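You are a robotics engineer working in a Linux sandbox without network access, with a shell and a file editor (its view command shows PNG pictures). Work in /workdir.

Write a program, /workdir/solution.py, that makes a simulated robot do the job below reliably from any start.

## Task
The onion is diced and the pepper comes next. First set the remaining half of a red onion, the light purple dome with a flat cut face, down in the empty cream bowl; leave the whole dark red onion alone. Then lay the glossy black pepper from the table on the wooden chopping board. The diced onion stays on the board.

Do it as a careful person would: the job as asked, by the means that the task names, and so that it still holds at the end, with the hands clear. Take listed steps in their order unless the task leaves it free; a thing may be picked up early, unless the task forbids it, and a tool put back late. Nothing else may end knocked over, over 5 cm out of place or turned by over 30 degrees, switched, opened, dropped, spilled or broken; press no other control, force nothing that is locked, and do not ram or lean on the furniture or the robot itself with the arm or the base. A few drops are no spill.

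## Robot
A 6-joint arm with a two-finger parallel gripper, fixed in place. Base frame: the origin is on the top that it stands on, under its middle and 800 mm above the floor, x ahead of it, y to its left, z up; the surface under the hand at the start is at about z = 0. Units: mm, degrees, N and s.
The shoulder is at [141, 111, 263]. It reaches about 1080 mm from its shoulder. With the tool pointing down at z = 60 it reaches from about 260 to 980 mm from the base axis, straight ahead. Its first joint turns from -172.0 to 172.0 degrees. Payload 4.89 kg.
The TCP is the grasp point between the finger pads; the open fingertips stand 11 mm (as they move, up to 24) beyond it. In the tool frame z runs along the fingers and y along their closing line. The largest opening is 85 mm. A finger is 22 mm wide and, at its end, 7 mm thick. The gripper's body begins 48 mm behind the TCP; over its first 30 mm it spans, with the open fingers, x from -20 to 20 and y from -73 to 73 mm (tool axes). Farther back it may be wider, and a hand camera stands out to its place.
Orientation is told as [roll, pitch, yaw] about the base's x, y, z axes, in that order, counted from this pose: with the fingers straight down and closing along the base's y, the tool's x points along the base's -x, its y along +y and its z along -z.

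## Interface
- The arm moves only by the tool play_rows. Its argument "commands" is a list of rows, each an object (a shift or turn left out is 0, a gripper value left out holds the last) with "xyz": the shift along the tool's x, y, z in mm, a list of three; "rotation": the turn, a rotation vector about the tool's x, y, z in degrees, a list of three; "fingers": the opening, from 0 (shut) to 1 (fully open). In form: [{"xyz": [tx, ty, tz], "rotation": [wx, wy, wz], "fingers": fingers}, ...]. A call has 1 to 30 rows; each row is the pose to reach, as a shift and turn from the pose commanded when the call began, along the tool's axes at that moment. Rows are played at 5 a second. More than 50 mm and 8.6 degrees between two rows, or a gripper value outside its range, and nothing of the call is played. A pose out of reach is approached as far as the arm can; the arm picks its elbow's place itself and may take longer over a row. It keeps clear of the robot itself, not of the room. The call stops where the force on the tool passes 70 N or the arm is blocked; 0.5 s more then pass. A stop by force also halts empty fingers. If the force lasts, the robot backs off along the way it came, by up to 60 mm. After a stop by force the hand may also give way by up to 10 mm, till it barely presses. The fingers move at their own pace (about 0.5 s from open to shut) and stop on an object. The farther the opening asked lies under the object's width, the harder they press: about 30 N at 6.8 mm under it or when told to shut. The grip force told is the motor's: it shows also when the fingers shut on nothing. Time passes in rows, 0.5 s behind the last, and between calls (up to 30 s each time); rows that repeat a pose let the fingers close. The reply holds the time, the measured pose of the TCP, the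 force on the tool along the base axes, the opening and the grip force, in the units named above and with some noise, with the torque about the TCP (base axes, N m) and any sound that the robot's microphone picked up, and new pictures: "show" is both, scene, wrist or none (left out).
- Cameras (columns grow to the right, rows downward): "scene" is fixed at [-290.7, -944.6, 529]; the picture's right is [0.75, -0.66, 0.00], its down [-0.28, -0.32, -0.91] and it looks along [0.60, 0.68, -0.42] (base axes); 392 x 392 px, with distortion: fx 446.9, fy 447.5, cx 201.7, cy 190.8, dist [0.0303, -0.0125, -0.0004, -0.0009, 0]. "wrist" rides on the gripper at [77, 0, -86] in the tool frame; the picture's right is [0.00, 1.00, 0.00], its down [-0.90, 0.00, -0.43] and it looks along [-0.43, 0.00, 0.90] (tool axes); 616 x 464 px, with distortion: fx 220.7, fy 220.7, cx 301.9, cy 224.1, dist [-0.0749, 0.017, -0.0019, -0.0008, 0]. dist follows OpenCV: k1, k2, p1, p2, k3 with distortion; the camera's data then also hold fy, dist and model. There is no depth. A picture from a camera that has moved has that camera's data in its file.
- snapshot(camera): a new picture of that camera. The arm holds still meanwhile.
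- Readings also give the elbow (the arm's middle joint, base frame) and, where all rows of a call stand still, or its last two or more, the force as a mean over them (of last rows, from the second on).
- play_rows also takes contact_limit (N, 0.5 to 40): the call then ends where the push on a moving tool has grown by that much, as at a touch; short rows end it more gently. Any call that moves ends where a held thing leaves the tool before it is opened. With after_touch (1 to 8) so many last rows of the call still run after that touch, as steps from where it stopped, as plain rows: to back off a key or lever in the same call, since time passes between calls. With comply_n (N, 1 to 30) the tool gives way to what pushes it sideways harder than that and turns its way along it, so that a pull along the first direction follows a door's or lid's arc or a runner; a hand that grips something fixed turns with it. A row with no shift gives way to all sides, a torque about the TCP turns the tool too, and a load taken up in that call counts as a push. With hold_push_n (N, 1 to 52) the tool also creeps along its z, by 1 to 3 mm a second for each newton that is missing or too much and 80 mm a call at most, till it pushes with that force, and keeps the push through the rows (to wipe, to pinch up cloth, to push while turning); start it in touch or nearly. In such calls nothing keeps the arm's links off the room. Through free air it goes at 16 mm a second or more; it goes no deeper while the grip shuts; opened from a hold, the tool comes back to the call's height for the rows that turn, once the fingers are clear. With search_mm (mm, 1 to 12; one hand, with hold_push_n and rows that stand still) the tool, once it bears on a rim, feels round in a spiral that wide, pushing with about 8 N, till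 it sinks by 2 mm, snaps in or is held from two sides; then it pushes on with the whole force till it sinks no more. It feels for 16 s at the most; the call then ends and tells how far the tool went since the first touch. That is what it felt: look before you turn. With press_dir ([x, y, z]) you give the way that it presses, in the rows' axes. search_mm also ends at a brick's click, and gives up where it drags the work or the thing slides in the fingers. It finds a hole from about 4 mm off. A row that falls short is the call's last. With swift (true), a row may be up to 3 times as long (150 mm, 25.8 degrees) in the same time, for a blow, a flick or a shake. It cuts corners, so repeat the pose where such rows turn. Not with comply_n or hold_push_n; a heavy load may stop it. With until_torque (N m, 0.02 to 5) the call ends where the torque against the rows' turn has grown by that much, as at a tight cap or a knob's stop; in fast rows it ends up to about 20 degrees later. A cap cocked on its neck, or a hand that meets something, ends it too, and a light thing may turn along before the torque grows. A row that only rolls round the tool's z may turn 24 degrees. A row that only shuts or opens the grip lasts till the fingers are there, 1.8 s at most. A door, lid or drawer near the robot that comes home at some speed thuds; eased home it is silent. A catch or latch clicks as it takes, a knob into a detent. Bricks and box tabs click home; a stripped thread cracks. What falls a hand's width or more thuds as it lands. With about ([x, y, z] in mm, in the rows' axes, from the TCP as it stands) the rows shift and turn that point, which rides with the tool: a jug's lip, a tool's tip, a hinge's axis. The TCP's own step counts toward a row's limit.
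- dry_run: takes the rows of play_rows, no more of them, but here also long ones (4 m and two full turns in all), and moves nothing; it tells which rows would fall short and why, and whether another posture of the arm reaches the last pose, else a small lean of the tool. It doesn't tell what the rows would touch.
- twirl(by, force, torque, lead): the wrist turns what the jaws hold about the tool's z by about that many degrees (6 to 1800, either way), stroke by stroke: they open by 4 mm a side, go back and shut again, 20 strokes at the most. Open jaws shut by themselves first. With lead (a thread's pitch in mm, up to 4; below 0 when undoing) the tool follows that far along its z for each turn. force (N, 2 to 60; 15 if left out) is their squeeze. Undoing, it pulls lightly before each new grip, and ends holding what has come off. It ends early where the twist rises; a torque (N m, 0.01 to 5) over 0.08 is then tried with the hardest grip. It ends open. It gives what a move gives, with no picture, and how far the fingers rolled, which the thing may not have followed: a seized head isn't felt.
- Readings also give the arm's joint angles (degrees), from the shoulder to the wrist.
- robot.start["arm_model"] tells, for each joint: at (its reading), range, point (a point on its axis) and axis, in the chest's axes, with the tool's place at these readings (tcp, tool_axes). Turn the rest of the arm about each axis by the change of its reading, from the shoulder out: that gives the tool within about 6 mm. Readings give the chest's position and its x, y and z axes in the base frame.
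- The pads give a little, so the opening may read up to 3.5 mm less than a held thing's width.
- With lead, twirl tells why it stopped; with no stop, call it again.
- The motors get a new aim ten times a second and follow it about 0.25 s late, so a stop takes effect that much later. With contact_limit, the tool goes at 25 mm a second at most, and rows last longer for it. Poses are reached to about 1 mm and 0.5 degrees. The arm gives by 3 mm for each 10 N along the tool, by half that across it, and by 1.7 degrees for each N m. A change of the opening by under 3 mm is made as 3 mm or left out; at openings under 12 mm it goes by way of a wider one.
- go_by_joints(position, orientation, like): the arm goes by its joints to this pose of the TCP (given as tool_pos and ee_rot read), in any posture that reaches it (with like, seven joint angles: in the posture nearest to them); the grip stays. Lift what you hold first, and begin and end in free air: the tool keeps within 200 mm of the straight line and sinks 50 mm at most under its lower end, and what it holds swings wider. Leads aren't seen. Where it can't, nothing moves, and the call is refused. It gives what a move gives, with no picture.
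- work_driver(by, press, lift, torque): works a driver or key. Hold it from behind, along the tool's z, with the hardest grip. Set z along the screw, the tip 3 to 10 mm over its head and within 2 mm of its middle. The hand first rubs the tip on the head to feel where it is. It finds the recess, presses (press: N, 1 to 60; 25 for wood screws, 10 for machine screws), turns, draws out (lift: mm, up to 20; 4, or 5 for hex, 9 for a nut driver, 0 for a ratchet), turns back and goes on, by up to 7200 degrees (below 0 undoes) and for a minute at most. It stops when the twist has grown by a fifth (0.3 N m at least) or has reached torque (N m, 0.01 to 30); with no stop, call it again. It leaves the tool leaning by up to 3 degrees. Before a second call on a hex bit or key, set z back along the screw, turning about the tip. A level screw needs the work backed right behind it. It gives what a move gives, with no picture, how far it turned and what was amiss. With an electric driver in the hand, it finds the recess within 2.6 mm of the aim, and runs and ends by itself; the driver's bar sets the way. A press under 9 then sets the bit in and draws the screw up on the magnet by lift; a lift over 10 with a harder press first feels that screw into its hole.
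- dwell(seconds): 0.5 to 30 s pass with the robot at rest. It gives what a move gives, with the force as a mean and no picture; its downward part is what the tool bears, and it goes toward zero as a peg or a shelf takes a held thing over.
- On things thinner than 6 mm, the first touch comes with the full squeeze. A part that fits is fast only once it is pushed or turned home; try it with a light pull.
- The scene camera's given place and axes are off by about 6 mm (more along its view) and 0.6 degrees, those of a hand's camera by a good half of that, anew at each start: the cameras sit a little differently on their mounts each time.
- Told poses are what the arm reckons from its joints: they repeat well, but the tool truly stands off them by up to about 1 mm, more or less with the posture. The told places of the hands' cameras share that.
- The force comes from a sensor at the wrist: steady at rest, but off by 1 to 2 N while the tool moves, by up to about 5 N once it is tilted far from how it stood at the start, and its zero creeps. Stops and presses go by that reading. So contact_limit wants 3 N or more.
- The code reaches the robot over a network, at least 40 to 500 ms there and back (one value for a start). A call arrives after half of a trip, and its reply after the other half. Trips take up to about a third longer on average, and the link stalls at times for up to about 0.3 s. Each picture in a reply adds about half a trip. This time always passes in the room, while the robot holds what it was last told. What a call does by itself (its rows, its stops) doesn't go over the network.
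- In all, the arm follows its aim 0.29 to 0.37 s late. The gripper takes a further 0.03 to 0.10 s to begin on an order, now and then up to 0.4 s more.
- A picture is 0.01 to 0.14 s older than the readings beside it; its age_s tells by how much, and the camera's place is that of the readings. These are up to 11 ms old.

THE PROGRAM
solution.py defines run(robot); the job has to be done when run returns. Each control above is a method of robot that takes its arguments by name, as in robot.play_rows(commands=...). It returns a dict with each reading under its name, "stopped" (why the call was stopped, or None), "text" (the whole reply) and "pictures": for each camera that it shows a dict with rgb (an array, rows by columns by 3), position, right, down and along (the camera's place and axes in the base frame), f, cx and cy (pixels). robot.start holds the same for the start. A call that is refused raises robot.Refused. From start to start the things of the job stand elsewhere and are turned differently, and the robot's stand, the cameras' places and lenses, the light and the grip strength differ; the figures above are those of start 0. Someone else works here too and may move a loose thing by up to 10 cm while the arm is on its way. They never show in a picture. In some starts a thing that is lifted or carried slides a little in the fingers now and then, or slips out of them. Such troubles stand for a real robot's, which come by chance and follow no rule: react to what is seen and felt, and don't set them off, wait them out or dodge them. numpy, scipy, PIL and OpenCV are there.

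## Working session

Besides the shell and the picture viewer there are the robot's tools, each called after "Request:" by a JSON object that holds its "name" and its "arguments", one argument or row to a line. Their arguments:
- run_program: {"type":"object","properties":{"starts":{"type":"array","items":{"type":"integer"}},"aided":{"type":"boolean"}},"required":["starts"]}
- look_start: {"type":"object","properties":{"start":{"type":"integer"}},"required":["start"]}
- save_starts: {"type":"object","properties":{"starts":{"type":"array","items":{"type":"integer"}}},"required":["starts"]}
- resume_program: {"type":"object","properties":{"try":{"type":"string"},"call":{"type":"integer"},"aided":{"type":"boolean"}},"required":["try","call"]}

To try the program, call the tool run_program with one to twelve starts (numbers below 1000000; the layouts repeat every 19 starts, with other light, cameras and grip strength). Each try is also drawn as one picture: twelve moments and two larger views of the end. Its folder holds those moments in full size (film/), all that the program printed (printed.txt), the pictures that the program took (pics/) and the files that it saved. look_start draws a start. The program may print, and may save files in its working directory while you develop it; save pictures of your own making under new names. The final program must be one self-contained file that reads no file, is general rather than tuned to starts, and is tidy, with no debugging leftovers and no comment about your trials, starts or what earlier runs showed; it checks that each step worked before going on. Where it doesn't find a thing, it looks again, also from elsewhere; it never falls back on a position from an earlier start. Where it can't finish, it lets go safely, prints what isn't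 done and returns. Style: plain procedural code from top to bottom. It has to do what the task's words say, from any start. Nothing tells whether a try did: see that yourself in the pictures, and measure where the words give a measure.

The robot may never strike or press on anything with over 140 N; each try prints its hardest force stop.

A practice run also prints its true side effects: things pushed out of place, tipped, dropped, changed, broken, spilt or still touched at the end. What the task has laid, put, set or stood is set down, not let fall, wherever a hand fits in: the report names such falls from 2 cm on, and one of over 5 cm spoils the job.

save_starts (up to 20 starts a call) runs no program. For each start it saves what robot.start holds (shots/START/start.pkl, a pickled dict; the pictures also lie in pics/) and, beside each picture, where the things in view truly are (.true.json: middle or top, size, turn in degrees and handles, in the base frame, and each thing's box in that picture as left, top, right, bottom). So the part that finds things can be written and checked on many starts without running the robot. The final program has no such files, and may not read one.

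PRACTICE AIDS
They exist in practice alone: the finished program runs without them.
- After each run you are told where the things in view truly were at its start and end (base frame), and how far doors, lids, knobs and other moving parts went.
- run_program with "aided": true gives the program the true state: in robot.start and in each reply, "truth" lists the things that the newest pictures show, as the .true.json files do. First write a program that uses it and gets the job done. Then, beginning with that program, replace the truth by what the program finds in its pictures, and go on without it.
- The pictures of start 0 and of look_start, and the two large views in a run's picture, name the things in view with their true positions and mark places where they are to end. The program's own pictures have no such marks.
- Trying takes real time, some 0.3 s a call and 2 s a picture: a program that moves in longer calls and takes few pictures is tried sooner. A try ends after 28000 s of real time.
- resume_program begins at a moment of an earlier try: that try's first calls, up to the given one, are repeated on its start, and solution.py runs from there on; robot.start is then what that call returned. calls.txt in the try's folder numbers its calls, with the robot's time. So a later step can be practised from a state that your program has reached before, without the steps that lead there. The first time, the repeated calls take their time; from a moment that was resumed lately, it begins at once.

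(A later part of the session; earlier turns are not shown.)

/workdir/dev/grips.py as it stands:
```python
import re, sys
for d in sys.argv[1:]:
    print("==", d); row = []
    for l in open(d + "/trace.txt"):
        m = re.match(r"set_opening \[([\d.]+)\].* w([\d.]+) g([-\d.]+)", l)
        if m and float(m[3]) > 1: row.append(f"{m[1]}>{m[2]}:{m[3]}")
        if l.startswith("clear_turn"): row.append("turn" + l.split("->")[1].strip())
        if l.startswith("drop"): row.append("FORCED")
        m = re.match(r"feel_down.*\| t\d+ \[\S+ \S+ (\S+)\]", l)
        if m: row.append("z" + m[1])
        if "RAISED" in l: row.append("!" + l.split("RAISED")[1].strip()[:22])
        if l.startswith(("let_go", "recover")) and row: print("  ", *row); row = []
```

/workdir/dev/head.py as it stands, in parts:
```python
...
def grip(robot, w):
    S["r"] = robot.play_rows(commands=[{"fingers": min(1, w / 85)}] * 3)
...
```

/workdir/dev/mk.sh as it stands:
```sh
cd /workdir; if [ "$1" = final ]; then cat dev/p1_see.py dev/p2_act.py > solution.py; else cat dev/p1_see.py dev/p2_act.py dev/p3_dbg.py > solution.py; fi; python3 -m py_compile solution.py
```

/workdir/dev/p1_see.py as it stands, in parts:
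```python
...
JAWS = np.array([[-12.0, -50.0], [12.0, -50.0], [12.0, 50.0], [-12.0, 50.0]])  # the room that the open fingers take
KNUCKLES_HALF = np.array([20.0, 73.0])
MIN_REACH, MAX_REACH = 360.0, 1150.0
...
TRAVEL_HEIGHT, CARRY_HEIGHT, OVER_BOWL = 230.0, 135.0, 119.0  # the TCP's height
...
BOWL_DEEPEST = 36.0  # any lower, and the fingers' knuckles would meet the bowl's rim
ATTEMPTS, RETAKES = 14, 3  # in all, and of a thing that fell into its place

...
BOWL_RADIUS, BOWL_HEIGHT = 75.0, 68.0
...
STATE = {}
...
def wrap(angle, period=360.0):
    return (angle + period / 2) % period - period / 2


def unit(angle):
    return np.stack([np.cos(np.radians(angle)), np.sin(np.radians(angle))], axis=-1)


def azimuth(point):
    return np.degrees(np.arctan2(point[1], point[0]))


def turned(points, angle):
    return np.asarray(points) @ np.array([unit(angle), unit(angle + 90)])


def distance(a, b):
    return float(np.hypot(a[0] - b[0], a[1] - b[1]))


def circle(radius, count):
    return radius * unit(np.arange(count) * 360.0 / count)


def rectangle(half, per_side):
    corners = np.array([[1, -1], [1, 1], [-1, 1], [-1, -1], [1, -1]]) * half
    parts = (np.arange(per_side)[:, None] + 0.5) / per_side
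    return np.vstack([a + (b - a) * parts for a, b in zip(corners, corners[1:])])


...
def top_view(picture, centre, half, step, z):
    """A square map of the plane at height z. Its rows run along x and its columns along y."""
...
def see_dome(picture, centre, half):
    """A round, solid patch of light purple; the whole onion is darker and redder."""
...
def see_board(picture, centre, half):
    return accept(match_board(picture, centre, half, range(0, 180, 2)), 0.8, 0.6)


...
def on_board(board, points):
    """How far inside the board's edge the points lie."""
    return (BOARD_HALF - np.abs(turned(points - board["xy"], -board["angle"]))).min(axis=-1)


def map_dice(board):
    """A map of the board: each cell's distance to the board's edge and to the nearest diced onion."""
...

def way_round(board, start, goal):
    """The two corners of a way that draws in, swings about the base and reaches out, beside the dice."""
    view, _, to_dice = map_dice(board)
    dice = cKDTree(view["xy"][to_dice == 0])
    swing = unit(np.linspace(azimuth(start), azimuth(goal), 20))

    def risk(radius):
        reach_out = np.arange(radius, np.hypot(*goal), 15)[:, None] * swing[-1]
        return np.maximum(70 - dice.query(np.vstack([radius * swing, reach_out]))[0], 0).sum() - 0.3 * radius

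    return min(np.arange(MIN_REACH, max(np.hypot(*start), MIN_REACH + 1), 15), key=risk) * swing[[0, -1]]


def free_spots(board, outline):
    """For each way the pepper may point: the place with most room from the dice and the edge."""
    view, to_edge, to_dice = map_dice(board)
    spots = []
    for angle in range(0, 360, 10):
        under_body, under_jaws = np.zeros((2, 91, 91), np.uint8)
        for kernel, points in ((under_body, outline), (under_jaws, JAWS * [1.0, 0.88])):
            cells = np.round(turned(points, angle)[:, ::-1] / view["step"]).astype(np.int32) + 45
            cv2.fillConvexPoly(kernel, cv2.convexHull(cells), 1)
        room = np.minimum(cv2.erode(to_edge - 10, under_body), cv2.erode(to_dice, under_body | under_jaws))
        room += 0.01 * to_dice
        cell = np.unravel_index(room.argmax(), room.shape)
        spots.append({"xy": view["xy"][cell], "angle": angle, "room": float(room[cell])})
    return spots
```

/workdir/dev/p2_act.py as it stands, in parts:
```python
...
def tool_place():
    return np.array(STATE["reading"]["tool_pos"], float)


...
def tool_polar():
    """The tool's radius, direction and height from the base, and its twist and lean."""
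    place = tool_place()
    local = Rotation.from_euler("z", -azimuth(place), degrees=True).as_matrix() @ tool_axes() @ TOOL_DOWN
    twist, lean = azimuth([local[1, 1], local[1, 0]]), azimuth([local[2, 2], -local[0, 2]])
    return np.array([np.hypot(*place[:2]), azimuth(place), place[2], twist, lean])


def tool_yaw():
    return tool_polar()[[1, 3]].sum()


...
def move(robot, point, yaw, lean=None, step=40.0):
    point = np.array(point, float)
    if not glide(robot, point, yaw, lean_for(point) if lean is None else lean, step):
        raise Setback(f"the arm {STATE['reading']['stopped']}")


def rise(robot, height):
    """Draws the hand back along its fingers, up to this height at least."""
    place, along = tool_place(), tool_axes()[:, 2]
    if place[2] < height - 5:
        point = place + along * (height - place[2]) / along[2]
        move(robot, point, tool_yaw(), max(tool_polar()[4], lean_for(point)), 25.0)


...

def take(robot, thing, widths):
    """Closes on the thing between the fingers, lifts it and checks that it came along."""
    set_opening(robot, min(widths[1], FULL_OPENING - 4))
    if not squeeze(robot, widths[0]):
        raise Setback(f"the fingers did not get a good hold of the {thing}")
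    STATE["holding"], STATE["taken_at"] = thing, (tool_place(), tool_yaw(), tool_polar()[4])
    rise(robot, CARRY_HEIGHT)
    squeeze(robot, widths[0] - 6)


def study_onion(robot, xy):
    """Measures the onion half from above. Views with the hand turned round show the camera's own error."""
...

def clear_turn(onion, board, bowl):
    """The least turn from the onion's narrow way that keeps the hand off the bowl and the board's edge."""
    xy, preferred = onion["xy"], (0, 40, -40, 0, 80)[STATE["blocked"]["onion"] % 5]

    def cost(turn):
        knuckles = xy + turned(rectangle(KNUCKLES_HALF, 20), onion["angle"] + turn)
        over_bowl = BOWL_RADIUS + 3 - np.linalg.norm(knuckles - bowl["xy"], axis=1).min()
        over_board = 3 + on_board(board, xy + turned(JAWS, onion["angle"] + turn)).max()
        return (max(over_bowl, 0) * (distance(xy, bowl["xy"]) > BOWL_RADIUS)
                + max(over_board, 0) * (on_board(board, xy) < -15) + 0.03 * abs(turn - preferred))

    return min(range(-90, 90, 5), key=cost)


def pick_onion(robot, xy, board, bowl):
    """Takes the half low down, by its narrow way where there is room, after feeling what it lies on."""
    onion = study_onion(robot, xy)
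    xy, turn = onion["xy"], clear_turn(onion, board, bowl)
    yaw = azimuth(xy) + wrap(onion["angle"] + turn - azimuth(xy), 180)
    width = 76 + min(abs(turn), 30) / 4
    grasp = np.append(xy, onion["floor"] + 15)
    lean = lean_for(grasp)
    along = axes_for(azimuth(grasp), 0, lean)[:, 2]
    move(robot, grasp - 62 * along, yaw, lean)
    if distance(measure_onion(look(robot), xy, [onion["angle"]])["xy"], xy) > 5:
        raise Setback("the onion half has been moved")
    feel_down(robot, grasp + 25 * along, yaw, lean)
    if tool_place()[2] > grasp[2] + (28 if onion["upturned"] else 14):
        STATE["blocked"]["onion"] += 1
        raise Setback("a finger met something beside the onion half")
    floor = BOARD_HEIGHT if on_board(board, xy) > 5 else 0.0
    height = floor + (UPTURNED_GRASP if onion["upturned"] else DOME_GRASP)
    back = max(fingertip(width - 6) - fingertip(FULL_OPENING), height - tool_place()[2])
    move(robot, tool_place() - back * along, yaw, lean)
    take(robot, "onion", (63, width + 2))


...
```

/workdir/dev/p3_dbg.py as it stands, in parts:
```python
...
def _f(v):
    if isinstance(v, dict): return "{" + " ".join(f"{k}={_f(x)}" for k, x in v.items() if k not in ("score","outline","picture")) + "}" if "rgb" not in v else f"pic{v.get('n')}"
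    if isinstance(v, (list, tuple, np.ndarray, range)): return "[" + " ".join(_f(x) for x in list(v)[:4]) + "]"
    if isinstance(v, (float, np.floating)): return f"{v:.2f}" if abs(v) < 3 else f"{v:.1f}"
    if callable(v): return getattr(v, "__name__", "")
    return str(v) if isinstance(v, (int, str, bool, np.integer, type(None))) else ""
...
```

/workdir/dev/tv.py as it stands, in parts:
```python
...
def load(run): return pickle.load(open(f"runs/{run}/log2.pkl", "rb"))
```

View /workdir/dev/o.png

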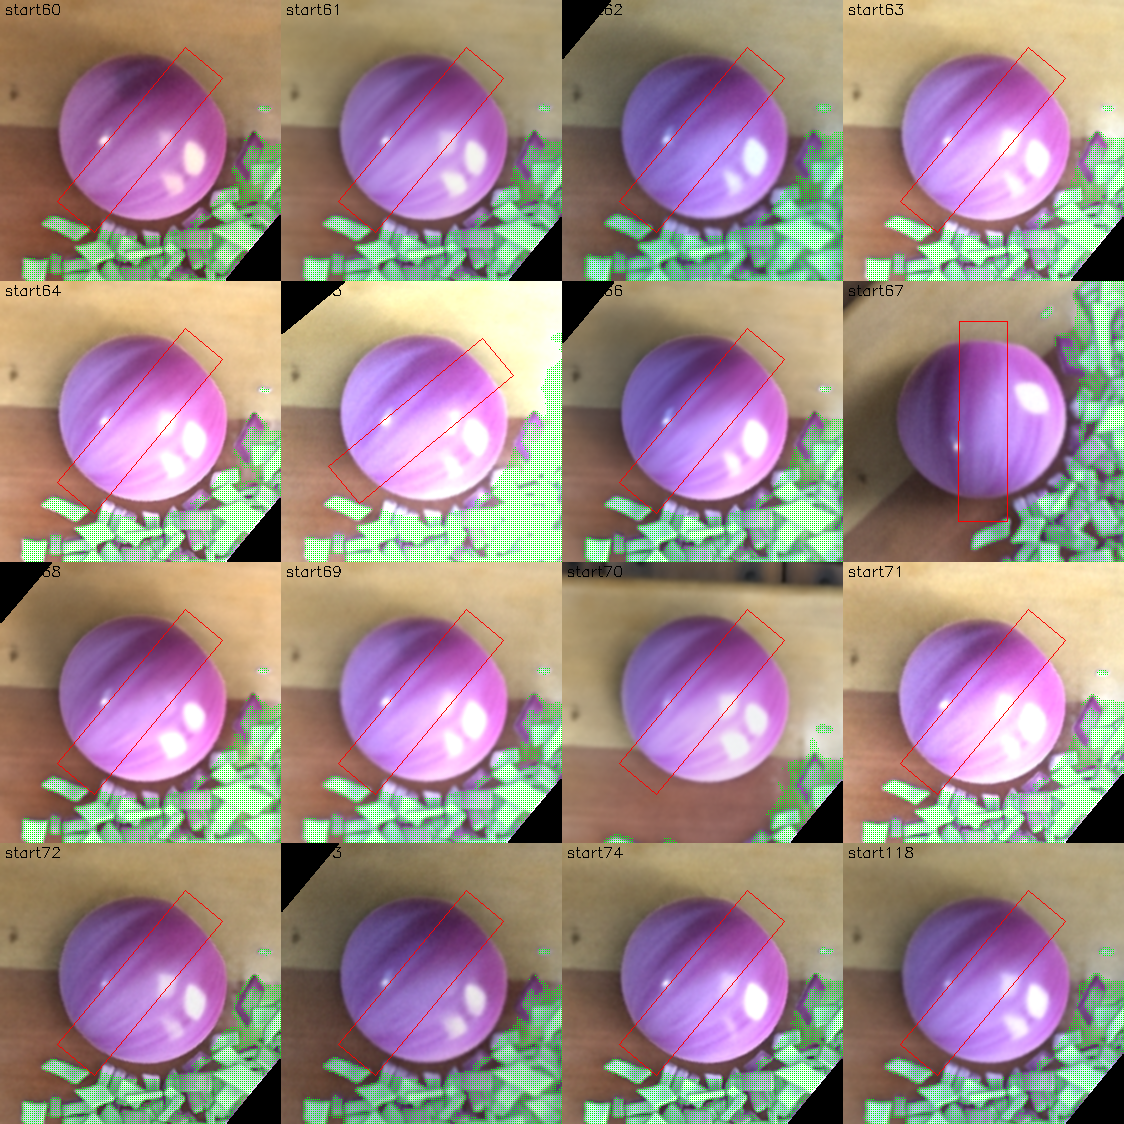

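```bash
cd /workdir && python3 - <<'EOF'
p1 = open("dev/p1_see.py").read(); p2 = open("dev/p2_act.py").read()
a = p2.index("def clear_turn("); b = p2.index("def pick_onion(")
p2 = p2[:a] + '''def clear_turn(onion, board, bowl):
    """The least turn from the onion's narrow way that keeps the hand off the bowl, the dice and the board's edge."""
    xy, preferred = onion["xy"], (0, 80, 40, -40)[STATE["blocked"]["onion"] % 4]
    dice = onion["dice"][on_board(board, xy + onion["dice"]) > 0]

    def cost(turn):
        yaw = onion["angle"] + turn
        knuckles = xy + turned(rectangle(KNUCKLES_HALF, 20), yaw)
        over_bowl = BOWL_RADIUS + 3 - np.linalg.norm(knuckles - bowl["xy"], axis=1).min()
        over_board = 3 + on_board(board, xy + turned(JAWS, yaw)).max()
        beside_jaws = np.maximum(np.abs(turned(dice, -yaw)) - JAWS.max(axis=0), 0)
        over_dice = 3 - np.linalg.norm(beside_jaws, axis=1).min(initial=3.0)
        return (max(over_bowl, 0) * (distance(xy, bowl["xy"]) > BOWL_RADIUS)
                + max(over_board, 0) * (on_board(board, xy) < -15) + 0.4 * over_dice + 0.03 * abs(turn - preferred))

    return min(range(-90, 90, 5), key=cost)


''' + p2[b:]
assert "ATTEMPTS, RETAKES = 14, 3" in p1
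p1 = p1.replace("ATTEMPTS, RETAKES = 14, 3", "ATTEMPTS, RETAKES = 20, 3")
open("dev/p1_see.py", "w").write(p1); open("dev/p2_act.py", "w").write(p2)
EOF
sed -i 's/"score","outline","picture"/"score","outline","picture","dice"/' dev/p3_dbg.py; sh dev/mk.sh && awk 'length>120' dev/p1_see.py dev/p2_act.py
```

```text
(no output)
```

Request:
{"name": "run_program", "arguments": {
  "starts": [119,120,121,122,123,124]
}}

```text
start 119: the program ran to its end; ended at 197 s after 106 calls; force stops 0; side effects: none; picture: runs/030_start119/film.png
truly, at the start (base frame, mm): onion half middle [548.0, -349.0, 38.0], turned 131.0 degrees; cereal bowl middle [1006.0, -125.0, 34.0], turned 115.0 degrees; poblano pepper middle [409.0, -547.0, 25.0], turned -170.0 degrees; chopping board top [609.0, -306.0, 18.0], turned -180.0 degrees; measuring jug middle [130.0, -660.0, 73.0], turned 20.0 degrees; paper towel middle [461.0, -650.0, 2.0], its own corners [[492.0, -497.0, 0.0], [322.0, -718.0, 1.0], [431.0, -802.0, 10.0], [602.0, -583.0, 0.0]], 100% lying open; celery stick middle [253.0, -366.0, 8.0], turned -179.0 degrees; enamel bowl middle [256.0, -321.0, 49.0], turned -180.0 degrees; celery stick middle [267.0, -318.0, 38.0], turned 178.0 degrees; celery stick middle [248.0, -338.0, 8.0], turned 179.0 degrees; celery stick middle [256.0, -270.0, 8.0], turned 178.0 degrees
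truly, at the end (base frame, mm): onion half middle [1009.0, -126.0, 37.0], turned 76.0 degrees; cereal bowl middle [1006.0, -125.0, 34.0], turned 115.0 degrees; poblano pepper middle [520.0, -367.0, 43.0], turned 102.0 degrees; chopping board top [609.0, -306.0, 18.0], turned -180.0 degrees; onion piece middle [603.0, -371.0, 28.0], turned 179.0 degrees; onion piece middle [603.0, -347.0, 29.0], turned -180.0 degrees; onion piece middle [614.0, -351.0, 31.0], turned 157.0 degrees; onion piece middle [602.0, -352.0, 27.0], turned 180.0 degrees; onion piece middle [619.0, -373.0, 29.0], turned 178.0 degrees; onion piece middle [608.0, -334.0, 31.0], turned -180.0 degrees; onion piece middle [593.0, -386.0, 21.0], turned -180.0 degrees; onion piece middle [596.0, -323.0, 31.0], turned 179.0 degrees; onion piece middle [597.0, -367.0, 21.0], turned 180.0 degrees; onion piece middle [617.0, -361.0, 27.0], turned 179.0 degrees; onion piece middle [599.0, -362.0, 21.0], turned 180.0 degrees; onion piece middle [603.0, -332.0, 28.0], turned -180.0 degrees
truly, parts that move: kitchen scale tare button slides from 0 (shut) to 2 (open) mm: -0 at the start, -0 to -0 on the way, -0 at the end
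Looking again: the onion half has been moved.
Done: the onion half is in the bowl and the pepper lies on the board.

start 120: the program ran to its end; ended at 137 s after 88 calls; force stops 0; side effects: none; picture: runs/030_start120/film.png
truly, at the start (base frame, mm): onion half middle [498.0, -449.0, 38.0], turned 131.0 degrees; cereal bowl middle [992.0, -294.0, 34.0], turned -154.0 degrees; poblano pepper middle [399.0, -591.0, 26.0], turned -179.0 degrees; chopping board top [559.0, -406.0, 18.0], turned -180.0 degrees; onion piece middle [614.0, -280.0, 20.0], turned 125.0 degrees; onion piece middle [519.0, -313.0, 23.0], turned -180.0 degrees; onion piece middle [592.0, -296.0, 23.0], turned -180.0 degrees; onion piece middle [563.0, -315.0, 30.0], turned -177.0 degrees; onion piece middle [522.0, -317.0, 23.0], turned -180.0 degrees; onion piece middle [619.0, -290.0, 20.0], turned -41.0 degrees; onion piece middle [600.0, -303.0, 23.0], turned -180.0 degrees; onion piece middle [575.0, -321.0, 29.0], turned -179.0 degrees
truly, at the end (base frame, mm): onion half middle [996.0, -296.0, 37.0], turned 83.0 degrees; cereal bowl middle [992.0, -294.0, 34.0], turned -154.0 degrees; poblano pepper middle [470.0, -467.0, 43.0], turned 96.0 degrees; chopping board top [559.0, -406.0, 18.0], turned -180.0 degrees; onion piece middle [553.0, -471.0, 28.0], turned 179.0 degrees; onion piece middle [553.0, -447.0, 29.0], turned -180.0 degrees; onion piece middle [564.0, -451.0, 31.0], turned 157.0 degrees; onion piece middle [569.0, -473.0, 29.0], turned 178.0 degrees; onion piece middle [552.0, -452.0, 27.0], turned 180.0 degrees; onion piece middle [543.0, -486.0, 21.0], turned -180.0 degrees; onion piece middle [558.0, -434.0, 31.0], turned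 -180.0 degrees; onion piece middle [547.0, -467.0, 21.0], turned 180.0 degrees; onion piece middle [567.0, -461.0, 27.0], turned 179.0 degrees; onion piece middle [560.0, -479.0, 22.0], turned 180.0 degrees; onion piece middle [546.0, -423.0, 31.0], turned 179.0 degrees; onion piece middle [549.0, -462.0, 21.0], turned 180.0 degrees
truly, parts that move: kitchen scale tare button slides from 0 (shut) to 2 (open) mm: -0 at the start, -0 to -0 on the way, -0 at the end
Done: the onion half is in the bowl and the pepper lies on the board.

start 121: the program ran to its end; ended at 207 s after 121 calls; force stops 0; side effects: onion piece was pushed out of place; onion piece was pushed out of place; onion piece was pushed out of place; onion piece was pushed out of place; picture: runs/030_start121/film.png
truly, at the start (base frame, mm): onion half middle [448.0, -450.0, 38.0], turned 131.0 degrees; cereal bowl middle [780.0, 0.0, 34.0], turned -33.0 degrees; poblano pepper middle [348.0, -591.0, 26.0], turned -179.0 degrees; chopping board top [509.0, -406.0, 18.0], turned 180.0 degrees; onion piece middle [512.0, -315.0, 30.0], turned -177.0 degrees; onion piece middle [517.0, -330.0, 33.0], turned 179.0 degrees; onion piece middle [525.0, -321.0, 29.0], turned -179.0 degrees; onion piece middle [542.0, -296.0, 23.0], turned 180.0 degrees; onion piece middle [507.0, -337.0, 32.0], turned -172.0 degrees; onion piece middle [489.0, -340.0, 32.0], turned 179.0 degrees; onion piece middle [469.0, -313.0, 23.0], turned 180.0 degrees; onion piece middle [546.0, -299.0, 23.0], turned 180.0 degrees; onion piece middle [536.0, -331.0, 30.0], turned -179.0 degrees; onion piece middle [523.0, -337.0, 30.0], turned -171.0 degrees; onion piece middle [472.0, -317.0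, 23.0], turned 180.0 degrees; onion piece middle [549.0, -304.0, 23.0], turned 180.0 degrees
truly, at the end (base frame, mm): onion half middle [784.0, 2.0, 37.0], turned -90.0 degrees; cereal bowl middle [781.0, 0.0, 34.0], turned -34.0 degrees; poblano pepper middle [416.0, -471.0, 43.0], turned 86.0 degrees; chopping board top [509.0, -406.0, 18.0], turned 180.0 degrees; onion piece middle [501.0, -484.0, 27.0], turned 159.0 degrees; onion piece middle [493.0, -487.0, 21.0], turned 180.0 degrees; onion piece middle [519.0, -475.0, 29.0], turned 170.0 degrees; onion piece middle [500.0, -465.0, 21.0], turned -180.0 degrees; onion piece middle [510.0, -479.0, 22.0], turned 179.0 degrees; onion piece middle [510.0, -451.0, 26.0], turned 180.0 degrees; onion piece middle [511.0, -491.0, 21.0], turned 180.0 degrees; onion piece middle [501.0, -458.0, 21.0], turned 179.0 degrees; onion piece middle [521.0, -463.0, 27.0], turned 153.0 degrees; onion piece middle [517.0, -479.0, 22.0], turned 180.0 degrees; onion piece middle [517.0, -502.0, 21.0], turned 180.0 degrees; onion piece middle [506.0, -454.0, 21.0], turned 180.0 degrees
truly, parts that move: kitchen scale tare button slides from 0 (shut) to 2 (open) mm: -0 at the start, -0 to -0 on the way, -0 at the end
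Looking again: the onion slipped out of the fingers.
Done: the onion half is in the bowl and the pepper lies on the board.

start 122: the program ran to its end; ended at 145 s after 89 calls; force stops 0; side effects: none; picture: runs/030_start122/film.png
truly, at the start (base frame, mm): onion half middle [448.0, -449.0, 38.0], turned 131.0 degrees; cereal bowl middle [727.0, -10.0, 34.0], turned 29.0 degrees; poblano pepper middle [274.0, -683.0, 25.0], turned 80.0 degrees; chopping board top [509.0, -406.0, 18.0], turned -180.0 degrees; onion piece middle [489.0, -340.0, 32.0], turned 179.0 degrees; onion piece middle [462.0, -378.0, 31.0], turned 179.0 degrees; onion piece middle [506.0, -360.0, 36.0], turned 178.0 degrees; onion piece middle [482.0, -361.0, 30.0], turned -175.0 degrees; onion piece middle [517.0, -329.0, 33.0], turned 179.0 degrees; onion piece middle [469.0, -313.0, 23.0], turned -180.0 degrees; onion piece middle [472.0, -317.0, 23.0], turned -180.0 degrees; onion piece middle [513.0, -315.0, 30.0], turned -177.0 degrees; onion piece middle [475.0, -323.0, 23.0], turned -180.0 degrees; onion piece middle [477.0, -328.0, 23.0], turned -180.0 degrees; onion piece middle [524.0, -359.0, 36.0], turned 178.0 degrees; onion piece middle [463.0, -349.0, 22.0], turned -180.0 degrees
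truly, at the end (base frame, mm): onion half middle [727.0, -11.0, 37.0], turned 99.0 degrees; cereal bowl middle [727.0, -10.0, 34.0], turned 29.0 degrees; poblano pepper middle [419.0, -465.0, 43.0], turned 101.0 degrees; chopping board top [509.0, -406.0, 18.0], turned 180.0 degrees; onion piece middle [503.0, -471.0, 28.0], turned 179.0 degrees; onion piece middle [503.0, -447.0, 29.0], turned -180.0 degrees; onion piece middle [493.0, -486.0, 21.0], turned -180.0 degrees; onion piece middle [502.0, -452.0, 27.0], turned 180.0 degrees; onion piece middle [514.0, -451.0, 31.0], turned 157.0 degrees; onion piece middle [519.0, -473.0, 29.0], turned 178.0 degrees; onion piece middle [497.0, -467.0, 21.0], turned 180.0 degrees; onion piece middle [508.0, -434.0, 31.0], turned -180.0 degrees; onion piece middle [499.0, -462.0, 21.0], turned 180.0 degrees; onion piece middle [496.0, -422.0, 31.0], turned 179.0 degrees; onion piece middle [510.0, -479.0, 22.0], turned 180.0 degrees; onion piece middle [517.0, -461.0, 27.0], turned 179.0 degrees
Done: the onion half is in the bowl and the pepper lies on the board.

start 123: the program ran to its end; ended at 165 s after 91 calls; force stops 0; side effects: none; picture: runs/030_start123/film.png
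truly, at the start (base frame, mm): onion half middle [498.0, -400.0, 38.0], turned 131.0 degrees; cereal bowl middle [909.0, 6.0, 34.0], turned 174.0 degrees; poblano pepper middle [321.0, -588.0, 25.0], turned 173.0 degrees; chopping board top [559.0, -356.0, 18.0], turned 180.0 degrees; onion piece middle [614.0, -230.0, 20.0], turned 125.0 degrees; onion piece middle [592.0, -246.0, 23.0], turned 180.0 degrees; onion piece middle [596.0, -249.0, 23.0], turned 180.0 degrees; onion piece middle [619.0, -241.0, 20.0], turned -41.0 degrees; onion piece middle [577.0, -257.0, 27.0], turned 180.0 degrees; onion piece middle [574.0, -256.0, 21.0], turned 180.0 degrees; onion piece middle [519.0, -263.0, 23.0], turned 180.0 degrees; onion piece middle [563.0, -265.0, 30.0], turned -177.0 degrees; onion piece middle [558.0, -261.0, 22.0], turned 180.0 degrees
truly, at the end (base frame, mm): onion half middle [909.0, 4.0, 37.0], turned 100.0 degrees; cereal bowl middle [909.0, 6.0, 34.0], turned 174.0 degrees; poblano pepper middle [469.0, -421.0, 43.0], turned 99.0 degrees; chopping board top [559.0, -356.0, 18.0], turned 180.0 degrees; onion piece middle [553.0, -421.0, 28.0], turned 179.0 degrees; onion piece middle [553.0, -397.0, 29.0], turned -180.0 degrees; onion piece middle [564.0, -401.0, 31.0], turned 157.0 degrees; onion piece middle [543.0, -437.0, 21.0], turned 180.0 degrees; onion piece middle [568.0, -423.0, 29.0], turned 178.0 degrees; onion piece middle [552.0, -402.0, 27.0], turned 180.0 degrees; onion piece middle [546.0, -417.0, 21.0], turned 180.0 degrees; onion piece middle [558.0, -384.0, 31.0], turned -180.0 degrees; onion piece middle [567.0, -411.0, 27.0], turned 179.0 degrees; onion piece middle [549.0, -412.0, 21.0], turned 180.0 degrees; onion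 piece middle [545.0, -373.0, 31.0], turned 179.0 degrees; onion piece middle [560.0, -429.0, 22.0], turned 180.0 degrees
truly, parts that move: kitchen scale tare button slides from 0 (shut) to 2 (open) mm: -0 at the start, -0 to -0 on the way, -0 at the end
Done: the onion half is in the bowl and the pepper lies on the board.

start 124: the program ran to its end; ended at 160 s after 105 calls; force stops 0; side effects: none; picture: runs/030_start124/film.png
truly, at the start (base frame, mm): onion half middle [635.0, -1.0, 38.0], turned 176.0 degrees; cereal bowl middle [786.0, 451.0, 34.0], turned -32.0 degrees; poblano pepper middle [665.0, -172.0, 26.0], turned -134.0 degrees; chopping board top [647.0, 73.0, 18.0], turned -135.0 degrees; onion piece middle [624.0, 116.0, 36.0], turned -137.0 degrees; onion piece middle [635.0, 97.0, 38.0], turned -134.0 degrees; onion piece middle [613.0, 103.0, 36.0], turned -137.0 degrees; onion piece middle [598.0, 133.0, 33.0], turned -136.0 degrees; onion piece middle [638.0, 139.0, 33.0], turned -126.0 degrees; onion piece middle [646.0, 155.0, 33.0], turned -130.0 degrees; onion piece middle [626.0, 134.0, 31.0], turned -148.0 degrees; onion piece middle [613.0, 146.0, 30.0], turned -134.0 degrees; onion piece middle [596.0, 121.0, 32.0], turned -127.0 degrees; onion piece middle [608.0, 132.0, 30.0], turned -126.0 degrees; onion piece middle [658.0, 125.0, 33.0], turned -134.0 degrees; onion piece middle [585.0, 140.0, 30.0], turned -132.0 degrees
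truly, at the end (base frame, mm): onion half middle [785.0, 452.0, 37.0], turned -63.0 degrees; cereal bowl middle [786.0, 451.0, 34.0], turned -32.0 degrees; poblano pepper middle [631.0, -30.0, 43.0], turned 146.0 degrees; chopping board top [647.0, 73.0, 18.0], turned -135.0 degrees; onion piece middle [689.0, 23.0, 28.0], turned -136.0 degrees; onion piece middle [672.0, 40.0, 29.0], turned -135.0 degrees; onion piece middle [683.0, 45.0, 31.0], turned -158.0 degrees; onion piece middle [701.0, 32.0, 29.0], turned -137.0 degrees; onion piece middle [692.0, 5.0, 21.0], turned -135.0 degrees; onion piece middle [675.0, 36.0, 27.0], turned -135.0 degrees; onion piece middle [681.0, 21.0, 21.0], turned -135.0 degrees; onion piece middle [667.0, 53.0, 31.0], turned -135.0 degrees; onion piece middle [691.0, 40.0, 27.0], turned -136.0 degrees; onion piece middle [699.0, 22.0, 22.0], turned -135.0 degrees; onion piece middle [679.0, 27.0, 21.0], turned -135.0 degrees; onion piece middle [649.0, 52.0, 31.0], turned -136.0 degrees
truly, parts that move: kitchen scale tare button slides from 0 (shut) to 2 (open) mm: -0 at the start, -0 to -0 on the way, -0 at the end
Looking again: the onion half has been moved.
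Done: the onion half is in the bowl and the pepper lies on the board.
```

```bash
cd /workdir && python3 dev/grips.py runs/030_* && sed -n 1,60p runs/030_start121/trace.txt | cut -c1-190 | grep -v "^match_board\|^see_bowl"
```

```text
== runs/030_start119
   turn-20
   turn0 z29.0 73.0>75.2:9.0 69.5>73.9:17.5 z40.2
   z28.4 55.0>58.4:11.7 51.9>57.9:16.7 z47.0
== runs/030_start120
   turn-30 z28.5 76.0>77.5:3.1 71.0>75.6:10.8 67.9>74.7:13.9 64.8>74.1:20.3 z43.3
   z27.9 60.0>60.8:1.1 55.0>59.2:7.8 51.1>58.3:13.7 z45.0
== runs/030_start121
   turn-20 z28.9 76.0>78.0:2.6 71.0>76.0:9.5 67.7>75.1:14.1 !the onion slipped out 
   turn0 z38.5 73.0>75.1:2.8 68.0>72.8:11.2 64.9>71.9:13.9 61.8>70.8:18.1 z42.3
   z27.5 60.0>60.9:1.1 55.0>59.2:7.4 50.9>58.3:12.1 z44.4
== runs/030_start122
   turn-20 z28.9 76.0>77.5:4.8 71.0>74.8:17.1 z36.7
   z27.6 60.0>60.9:1.3 55.0>58.5:11.4 51.9>57.1:19.4 z45.1
== runs/030_start123
   turn-20 z29.0 76.0>77.3:3.7 71.0>74.5:14.5 67.9>73.1:23.2 z36.5
   z28.0 55.0>58.5:13.3 51.9>57.7:21.6 z46.8
== runs/030_start124
   turn-25
   turn0 z29.1 73.0>74.9:4.2 68.0>72.9:12.0 64.9>72.3:16.5 z36.6
   z28.3 60.0>61.1:1.3 55.0>59.1:9.2 51.6>58.7:15.5 z45.9
see_onion [pic6 [505.7 -404.1] 450] -> {xy=[448.7 -446.1] angle=0 fit=1.07 share=1.00 upturned=False} 
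see_onion [pic7 [448.7 -446.1] 180] -> {xy=[447.2 -441.6] angle=0 fit=1.07 share=1.00 upturned=False} 
see_onion [pic8 [447.2 -441.6] 160] -> {xy=[447.7 -439.6] angle=0 fit=1.08 share=1.00 upturned=False} 
measure_onion [pic8 [447.2 -441.6]] -> {xy=[447.7 -447.6] floor=19.0 angle=50 upturned=False} 
see_onion [pic9 [447.7 -447.6] 160] -> {xy=[449.7 -439.6] angle=0 fit=1.07 share=1.00 upturned=False} 
measure_onion [pic9 [447.7 -447.6]] -> {xy=[449.5 -447.8] floor=18.9 angle=50 upturned=False} 
see_onion [pic10 [449.5 -447.8] 160] -> {xy=[447.0 -441.3] angle=0 fit=1.09 share=1.00 upturned=False} 
measure_onion [pic10 [449.5 -447.8] [50]] -> {xy=[447.3 -449.6] floor=19.4 angle=50 upturned=False} 
see_onion [pic11 [449.5 -447.8] 160] -> {xy=[448.5 -439.8] angle=0 fit=1.07 share=1.00 upturned=False} 
measure_onion [pic11 [449.5 -447.8] [50]] -> {xy=[449.2 -448.1] floor=18.7 angle=50 upturned=False} 
study_onion [[447.2 -441.6]] -> {xy=[448.3 -448.9] floor=18.7 angle=50 upturned=False} | t47 [400.4 -506.8 133.0] w85.3 g0.1 F[-0.40 0.30 0.20]
clear_turn [{xy=[448.3 -448.9] floor=18.7 angle=50 upturned=False} {xy=[505.7 -404.1] angle=178 fit=1.00 share=0.95} {xy=[777.5 0.11] angle=0 fit=1.00 share=1.00 filled=0.00}] -> -20 
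see_onion [pic12 [448.3 -448.9] 160] -> {xy=[450.3 -445.4] angle=0 fit=1.04 share=1.00 upturned=False} 
measure_onion [pic12 [448.3 -448.9] [50]] -> {xy=[446.9 -448.9] floor=18.9 angle=50 upturned=False} 
feel_down [[448.3 -448.9 8.7] 30.0 0] -> True | t58 [448.4 -449.3 28.9] w85.3 g0.5 F[0.00 0.30 1.70]
set_opening [81.0] -> None | t61 [448.5 -449.3 36.2] w81.2 g0.0 F[-0.50 -0.10 0.00]
set_opening [76.0] -> None | t62 [448.5 -449.3 36.4] w78.0 g2.6 F[-0.30 0.40 0.60]
set_opening [71.0] -> None | t64 [448.3 -449.2 36.8] w76.0 g9.5 F[-0.20 0.30 1.50]
set_opening [67.7] -> None | t65 [448.4 -449.3 37.0] w75.1 g14.1 F[-0.30 0.60 3.4]
squeeze [63] -> True | t65 [448.4 -449.3 37.0] w75.1 g14.1 F[-0.30 0.60 3.4]
take [onion [63 83.0]] RAISED the onion slipped out of the fingers
set_opening [82.6] -> None | t68 [448.1 -449.0 134.2] w82.4 g0.1 F[-0.60 0.00 -0.50]
set_opening [85.0] -> None | t71 [448.1 -448.7 154.6] w85.3 g0.0 F[-0.20 0.40 0.00]
recover [] -> None | t71 [448.1 -448.7 154.6] w85.3 g0.0 F[-0.20 0.40 0.00]
see_onion [pic15 [448.1 -448.9] 450] -> {xy=[469.1 -421.9] angle=0 fit=1.08 share=1.00 upturned=False} 
see_onion [pic16 [469.1 -421.9] 180] -> {xy=[470.6 -420.4] angle=0 fit=1.10 share=1.00 upturned=False} 
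see_onion [pic17 [470.6 -420.4] 160] -> {xy=[471.1 -421.4] angle=0 fit=1.10 share=1.00 upturned=False} 
measure_onion [pic17 [470.6 -420.4]] -> {xy=[470.9 -426.8] floor=26.2 angle=230 upturned=False} 
see_onion [pic18 [470.9 -426.8] 160] -> {xy=[471.4 -421.8] angle=0 fit=1.09 share=1.00 upturned=False} 
measure_onion [pic18 [470.9 -426.8]] -> {xy=[471.3 -427.0] floor=25.9 angle=230 upturned=False} 
study_onion [[470.6 -420.4]] -> {xy=[471.3 -427.0] floor=25.9 angle=230 upturned=False} | t96 [421.6 -485.8 139.8] w85.3 g0.1 F[0.00 0.00 0.20]
clear_turn [{xy=[471.3 -427.0] floor=25.9 angle=230 upturned=False} {xy=[505.7 -404.1] angle=178 fit=1.00 share=0.95} {xy=[779.0 0.11] angle=0 fit=1.00 share=1.00 filled=0.00}] -> 0 
see_onion [pic19 [471.3 -427.0] 160] -> {xy=[468.8 -425.0] angle=0 fit=1.08 share=1.00 upturned=False} 
measure_onion [pic19 [471.3 -427.0] [230]] -> {xy=[473.1 -425.2] floor=25.1 angle=230 upturned=False} 
feel_down [[471.3 -427.0 15.9] -130.0 0] -> True | t103 [471.7 -427.8 38.5] w85.3 g0.1 F[-0.40 0.20 1.90]
set_opening [78.0] -> None | t106 [471.9 -427.8 43.6] w78.3 g0.1 F[0.10 0.30 0.40]
set_opening [73.0] -> None | t108 [471.9 -427.8 43.8] w75.1 g2.8 F[0.30 0.20 0.80]
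set_opening [68.0] -> None | t109 [472.0 -427.9 44.1] w72.8 g11.2 F[0.00 0.10 1.50]
set_opening [64.9] -> None | t111 [472.1 -427.5 44.3] w71.9 g13.9 F[0.00 0.30 1.10]
squeeze [63] -> True | t111 [472.1 -427.5 44.3] w71.9 g13.9 F[0.00 0.30 1.10]
squeeze [57] -> True | t112 [471.7 -426.9 134.7] w71.9 g14.2 F[0.10 -0.30 -2.20]
take [onion [63 78.0]] -> None | t112 [471.7 -426.9 134.7] w71.9 g14.2 F[0.10 -0.30 -2.20]
set_opening [61.8] -> None | t117 [356.0 -322.5 134.2] w70.8 g18.1 F[-0.20 -0.20 -1.20]
squeeze [58] -> True | t117 [356.0 -322.5 134.2] w70.8 g18.1 F[-0.20 -0.20 -1.20]
squeeze [58] -> True | t120 [480.2 0.40 134.6] w70.5 g17.0 F[-0.20 -0.30 -1.20]
squeeze [58] -> True | t123 [779.5 0.70 118.6] w70.5 g16.7 F[-0.90 -0.10 -1.10]
feel_down [[782.7 1.94 36.0] 0.01 0] -> True | t132 [782.7 1.70 42.3] w70.5 g16.9 F[-0.30 -0.30 1.60]
set_opening [77.0] -> None | t134 [782.7 1.80 42.3] w76.8 g0.1 F[0.00 0.10 0.30]
set_opening [85.0] -> None | t137 [782.5 1.70 135.4] w84.7 g0.1 F[0.40 -0.10 0.20]
let_go [6.5] -> None | t137 [782.5 1.70 135.4] w84.7 g0.1 F[0.40 -0.10 0.20]
```

View /workdir/runs/030_start121/film.png

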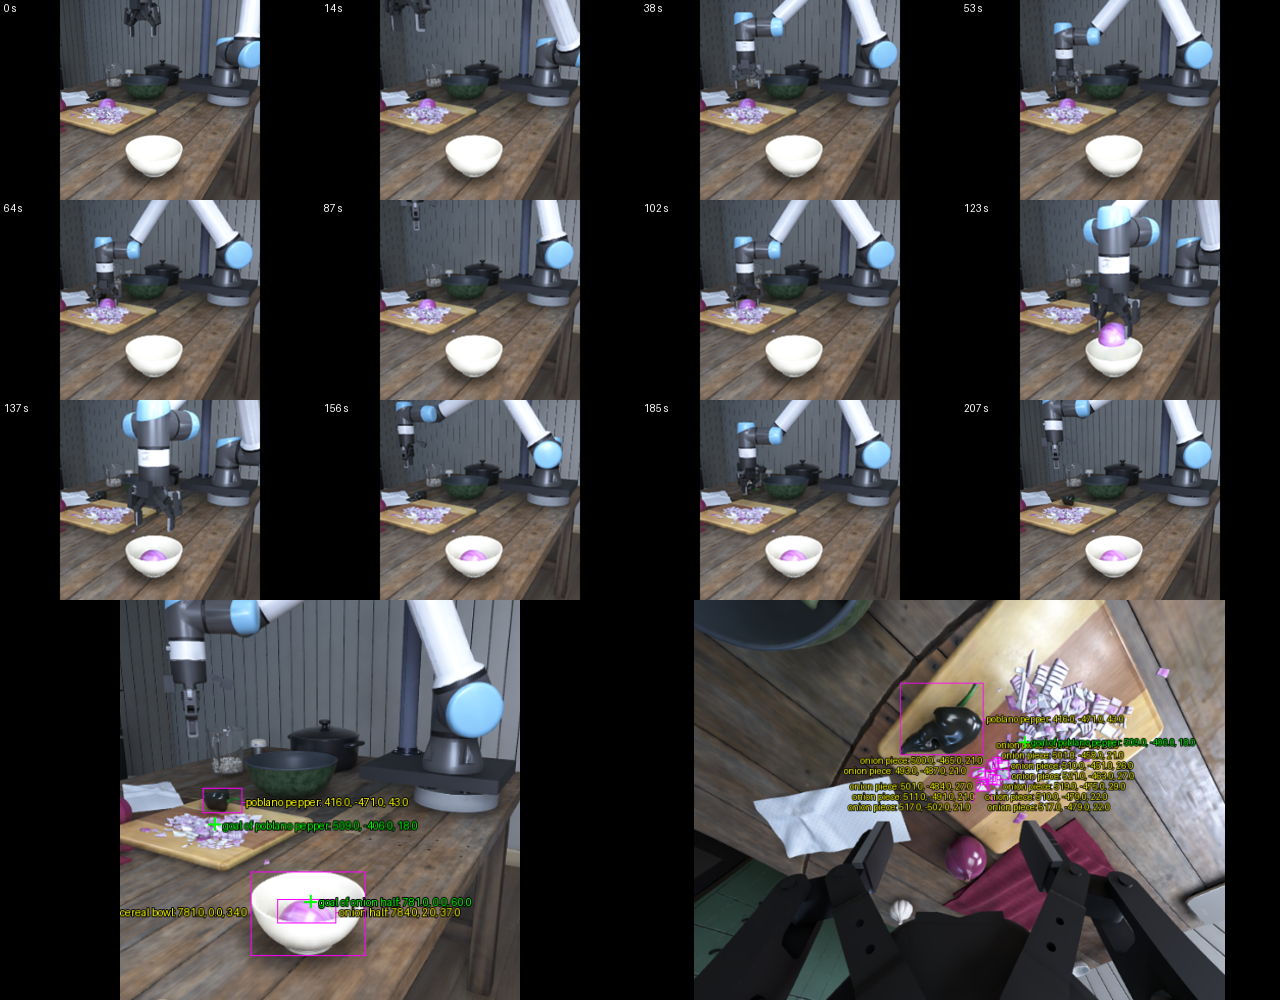

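```bash
cd /workdir && python3 - <<'EOF'
import glob, re, numpy as np
for d in sorted(glob.glob("runs/0*")):
    try: T = open(d + "/trace.txt").read().splitlines(); P = open(d + "/printed.txt").read()
    except OSError: continue
    if "slipped" not in P or any(l.startswith("drop") for l in T): continue
    pos = lambda l: (lambda m: m and (int(m[1]), np.array([float(m[2]), float(m[3]), float(m[4])])))(re.search(r"\| t(\d+) \[(\S+) (\S+) (\S+)\]", l))
    out = []; grip = None
    for i, l in enumerate(T):
        if re.match(r"squeeze \[(6[0-9]|4[0-9])\] -> True", l) and pos(l) and pos(l)[1][2] < 60: grip = pos(l); thing = "on" if l[9] == "6" else "pe"; j = i
        if l.startswith("let_go"): grip = None
        if l.startswith("recover") and grip:
            k = i
            while T[k - 1].startswith("set_opening") and " g0" in T[k - 1] or " g-0" in T[k - 1]: k -= 1
            p = pos(T[k]); nxt = next((re.search(r"xy=\[(\S+) (\S+)\]", x) for x in T[i:] if x.startswith("see_onion" if thing == "on" else "see_pepper") and "xy=" in x), None)
            land = np.array([float(nxt[1]), float(nxt[2])]) - p[1][:2] if nxt else None
            out.append(f"{thing} dt{p[0]-grip[0]} d{np.hypot(*(p[1]-grip[1])[:2]):.0f} z{p[1][2]:.0f} land{None if land is None else land.round()}"); grip = None
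    print(d[5:], P.count("slipped"), out)
EOF
cat > dev/ev4.py <<'EOF'
import pickle, re, numpy as np, cv2
exec(open("dev/p1_see.py").read() + open("dev/p2_act.py").read())
ims = []
for d in ["030_start121", "030_start124", "030_start120"]:
    L = pickle.load(open(f"runs/{d}/log2.pkl", "rb"))
    T = open(f"runs/{d}/trace.txt").read().splitlines()
    l = [x for x in T if x.startswith("match_board")][1]
    m = re.match(r"match_board \[pic(\d+) \[(\S+) (\S+)\]", l)
    pic = L[int(m[1])]["pic"]; b = dict(see_board(pic, np.array([float(m[2]), float(m[3])]), 180), picture=pic)
    view, to_edge, to_dice = map_dice(b)
    v = top_view(pic, b["xy"], 400, 2.0, 22)
    im = np.nan_to_num(v["rgb"]).clip(0, 255).astype(np.uint8)[..., ::-1].copy()
    im[80:321, 80:321][to_dice == 0] = (0, 255, 0)
    ims.append(im)
cv2.imwrite("dev/o.png", np.hstack(ims))
EOF
python3 dev/ev4.py
```

```text
011_start33 1 ['on dt8 d340 z172 land[-36. -30.]']
011_start34 1 ['on dt11 d338 z173 land[-60.   3.]']
017_start50 1 ['on dt10 d336 z169 land[-3.  0.]']
017_start54 4 ['on dt15 d337 z220 land[-60. -21.]', 'on dt5 d1 z138 land[6. 0.]', 'on dt4 d0 z143 land[ 12. -30.]', 'on dt5 d1 z154 land[18. -0.]', 'on dt11 d222 z168 land[-66.  36.]']
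019_start62 1 ['on dt6 d1 z154 land[-12. -24.]']
019_start67 2 ['on dt5 d1 z154 land[  6. -18.]', 'on dt16 d500 z176 land[-39. -67.]']
019_start69 1 ['on dt13 d334 z170 land[-72.  24.]']
020_start67 1 ['on dt8 d12 z154 land[-6.  0.]']
030_start121 1 ['on dt3 d0 z134 land[21. 27.]']
```

View /workdir/dev/o.png

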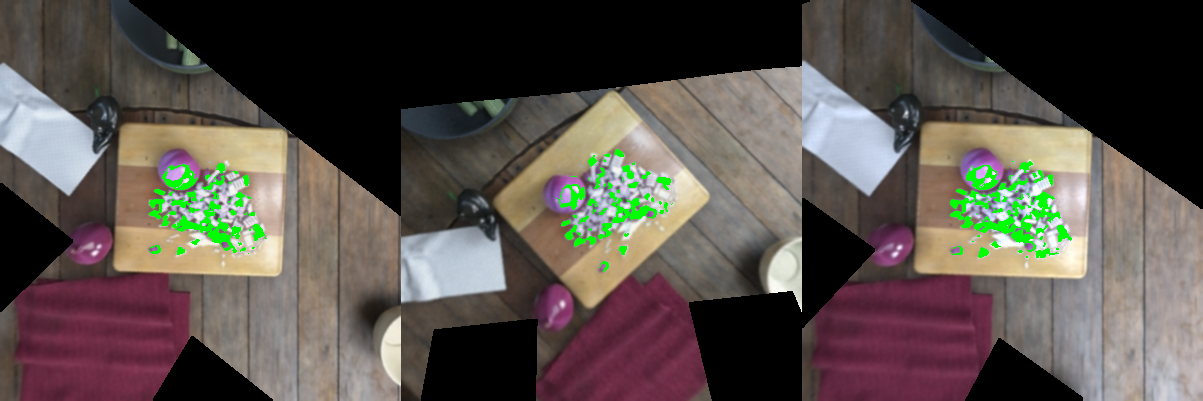

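```bash
cd /workdir && python3 - <<'EOF'
p1 = open("dev/p1_see.py").read(); p2 = open("dev/p2_act.py").read()
a = p1.index("def way_round("); b = p1.index("def free_spots(")
p1 = p1[:a] + '''def dice_tree(board):
    """A search tree of the spots of diced onion, without the half that may lie beside them."""
    view, _, to_dice = map_dice(board)
    spots, half = view["xy"][to_dice == 0], see_dome(board["picture"], board["xy"], 240)
    return cKDTree(spots[np.linalg.norm(spots - half["xy"], axis=1) > 47] if half else spots)


def aside_from_dice(board, xy):
    """A place near xy, well within the board, that is as far from the dice as a carried half should keep."""
    places = xy + np.vstack([circle(radius, 36) for radius in range(0, 80, 5)])
    places = np.vstack([xy, places[on_board(board, places) > 45]])
    room = np.minimum(dice_tree(board).query(places)[0], DICE_MARGIN)
    return places[np.argmax(room - 0.2 * np.linalg.norm(places - xy, axis=1))]


def way_round(board, start, goal):
    """The two corners of a short way past the dice: it draws in, swings about the base and reaches out."""
    dice, shares = dice_tree(board), np.linspace(0, 3, 91)

    def cost(corner):
        radii = np.interp(shares, range(4), [np.hypot(*start), corner[0], corner[0], np.hypot(*goal)])
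        directions = np.interp(shares, range(4), [azimuth(start), corner[1], azimuth(goal), azimuth(goal)])
        way = radii[:, None] * unit(directions)
        too_near = np.maximum(DICE_MARGIN - dice.query(way[1:])[0], 0)
        return np.linalg.norm(np.diff(way, axis=0), axis=1) @ (1 + 0.3 * too_near)

    radius, direction = min(((radius, direction) for radius in np.linspace(MIN_REACH, np.hypot(*start), 20)
                             for direction in np.linspace(azimuth(start), azimuth(goal), 12)), key=cost)
    return radius * unit([direction, azimuth(goal)])


''' + p1[b:]
old = 'ATTEMPTS, RETAKES = 20, 3'
p1 = p1.replace(old, 'DICE_MARGIN = 85.0  # from the middle of the carried half to the nearest diced onion\n' + old)
old = '''def take(robot, thing, widths):
    """Closes on the thing between the fingers, lifts it and checks that it came along."""
'''
new = '''def take(robot, thing, widths, aside=None):
    """Closes on the thing, lifts it, if asked over a place aside, and checks that it came along."""
'''
assert old in p2; p2 = p2.replace(old, new)
old = '''(tool_place(), tool_yaw(), tool_polar()[4])
    rise(robot, CARRY_HEIGHT)
'''
new = '''(tool_place(), tool_yaw(), tool_polar()[4])
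    if aside is not None:
        rise(robot, tool_place()[2] + 20)
        move(robot, np.append(aside, tool_place()[2]), tool_yaw())
    rise(robot, CARRY_HEIGHT)
'''
assert old in p2; p2 = p2.replace(old, new)
old = '''    take(robot, "onion", (63, width + 2))'''
new = '''    take(robot, "onion", (63, width + 2), aside_from_dice(board, xy) if floor else None)'''
assert old in p2; p2 = p2.replace(old, new)
open("dev/p1_see.py", "w").write(p1); open("dev/p2_act.py", "w").write(p2)
EOF
cat > dev/ev4.py <<'EOF'
import pickle, re, glob, time, numpy as np, cv2
exec(open("dev/p1_see.py").read() + open("dev/p2_act.py").read())
ims = []
for d in sorted(glob.glob("runs/019_*") + glob.glob("runs/021_*"))[:15] + ["runs/030_start124"]:
    L = pickle.load(open(f"{d}/log2.pkl", "rb"))
    T = open(f"{d}/trace.txt").read().splitlines()
    l = [x for x in T if x.startswith("match_board")][1]
    m = re.match(r"match_board \[pic(\d+) \[(\S+) (\S+)\]", l)
    pic = L[int(m[1])]["pic"]; b = dict(see_board(pic, np.array([float(m[2]), float(m[3])]), 180), picture=pic)
    g = lambda name: (lambda m: np.array([float(m[1]), float(m[2])]))(re.search(r"xy=\[(\S+) (\S+)\]", next(x for x in T if x.startswith(name) and "xy=" in x)))
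    on, bowl = g("study_onion"), g("see_bowl")
    t = time.time(); a = aside_from_dice(b, on); c = way_round(b, a, bowl); t = time.time() - t
    tree = dice_tree(b)
    kn = [a, *c, bowl]; s = np.linspace(0, 3, 91)
    way = np.interp(s, range(4), [np.hypot(*k) for k in kn])[:, None] * unit(np.interp(s, range(4), [azimuth(k) for k in kn]))
    en = b["xy"] + turned(np.array([-353., -15]), wrap(b["angle"], 180))
    print(d[9:], "aside", (a - on).round(), "room", tree.query(a)[0].round(), "r", np.hypot(*c[0]).round(), "min", tree.query(way)[0].min().round(), "enamel", np.linalg.norm(way - en, axis=1).min().round(), f"{t:.2f}s")
    c0 = b["xy"] + [60, 60]; v = top_view(pic, c0, 375, 2.5, 22)
    im = np.nan_to_num(v["rgb"]).clip(0, 255).astype(np.uint8)[..., ::-1].copy()
    px = lambda p: ((np.atleast_2d(p) - c0)[:, ::-1] / 2.5 + 150).round().astype(np.int32)
    for q in px(tree.data): im[q[1], q[0]] = (0, 255, 0)
    cv2.polylines(im, [px(np.vstack([on, way]))], False, (0, 0, 255)); cv2.circle(im, tuple(int(x) for x in px(a)[0]), 17, (255, 255, 0))
    ims.append(im)
cv2.imwrite("dev/o.png", np.vstack([np.hstack(ims[i:i + 4]) for i in range(0, len(ims), 4)]))
EOF
python3 dev/ev4.py
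```

```text
Traceback (most recent call last):
  File "/workdir/dev/ev4.py", line 17, in <module>
    print(d[9:], "aside", (a - on).round(), "room", tree.query(a)[0].round(), "r", np.hypot(*c[0]).round(), "min", tree.query(way)[0].min().round(), "enamel", np.linalg.norm(way - en, axis=1).min().round(), f"{t:.2f}s")
                                                    ^^^^^^^^^^^^^^^^^^^^^^
AttributeError: 'float' object has no attribute 'round'
```

View /workdir/dev/o.png

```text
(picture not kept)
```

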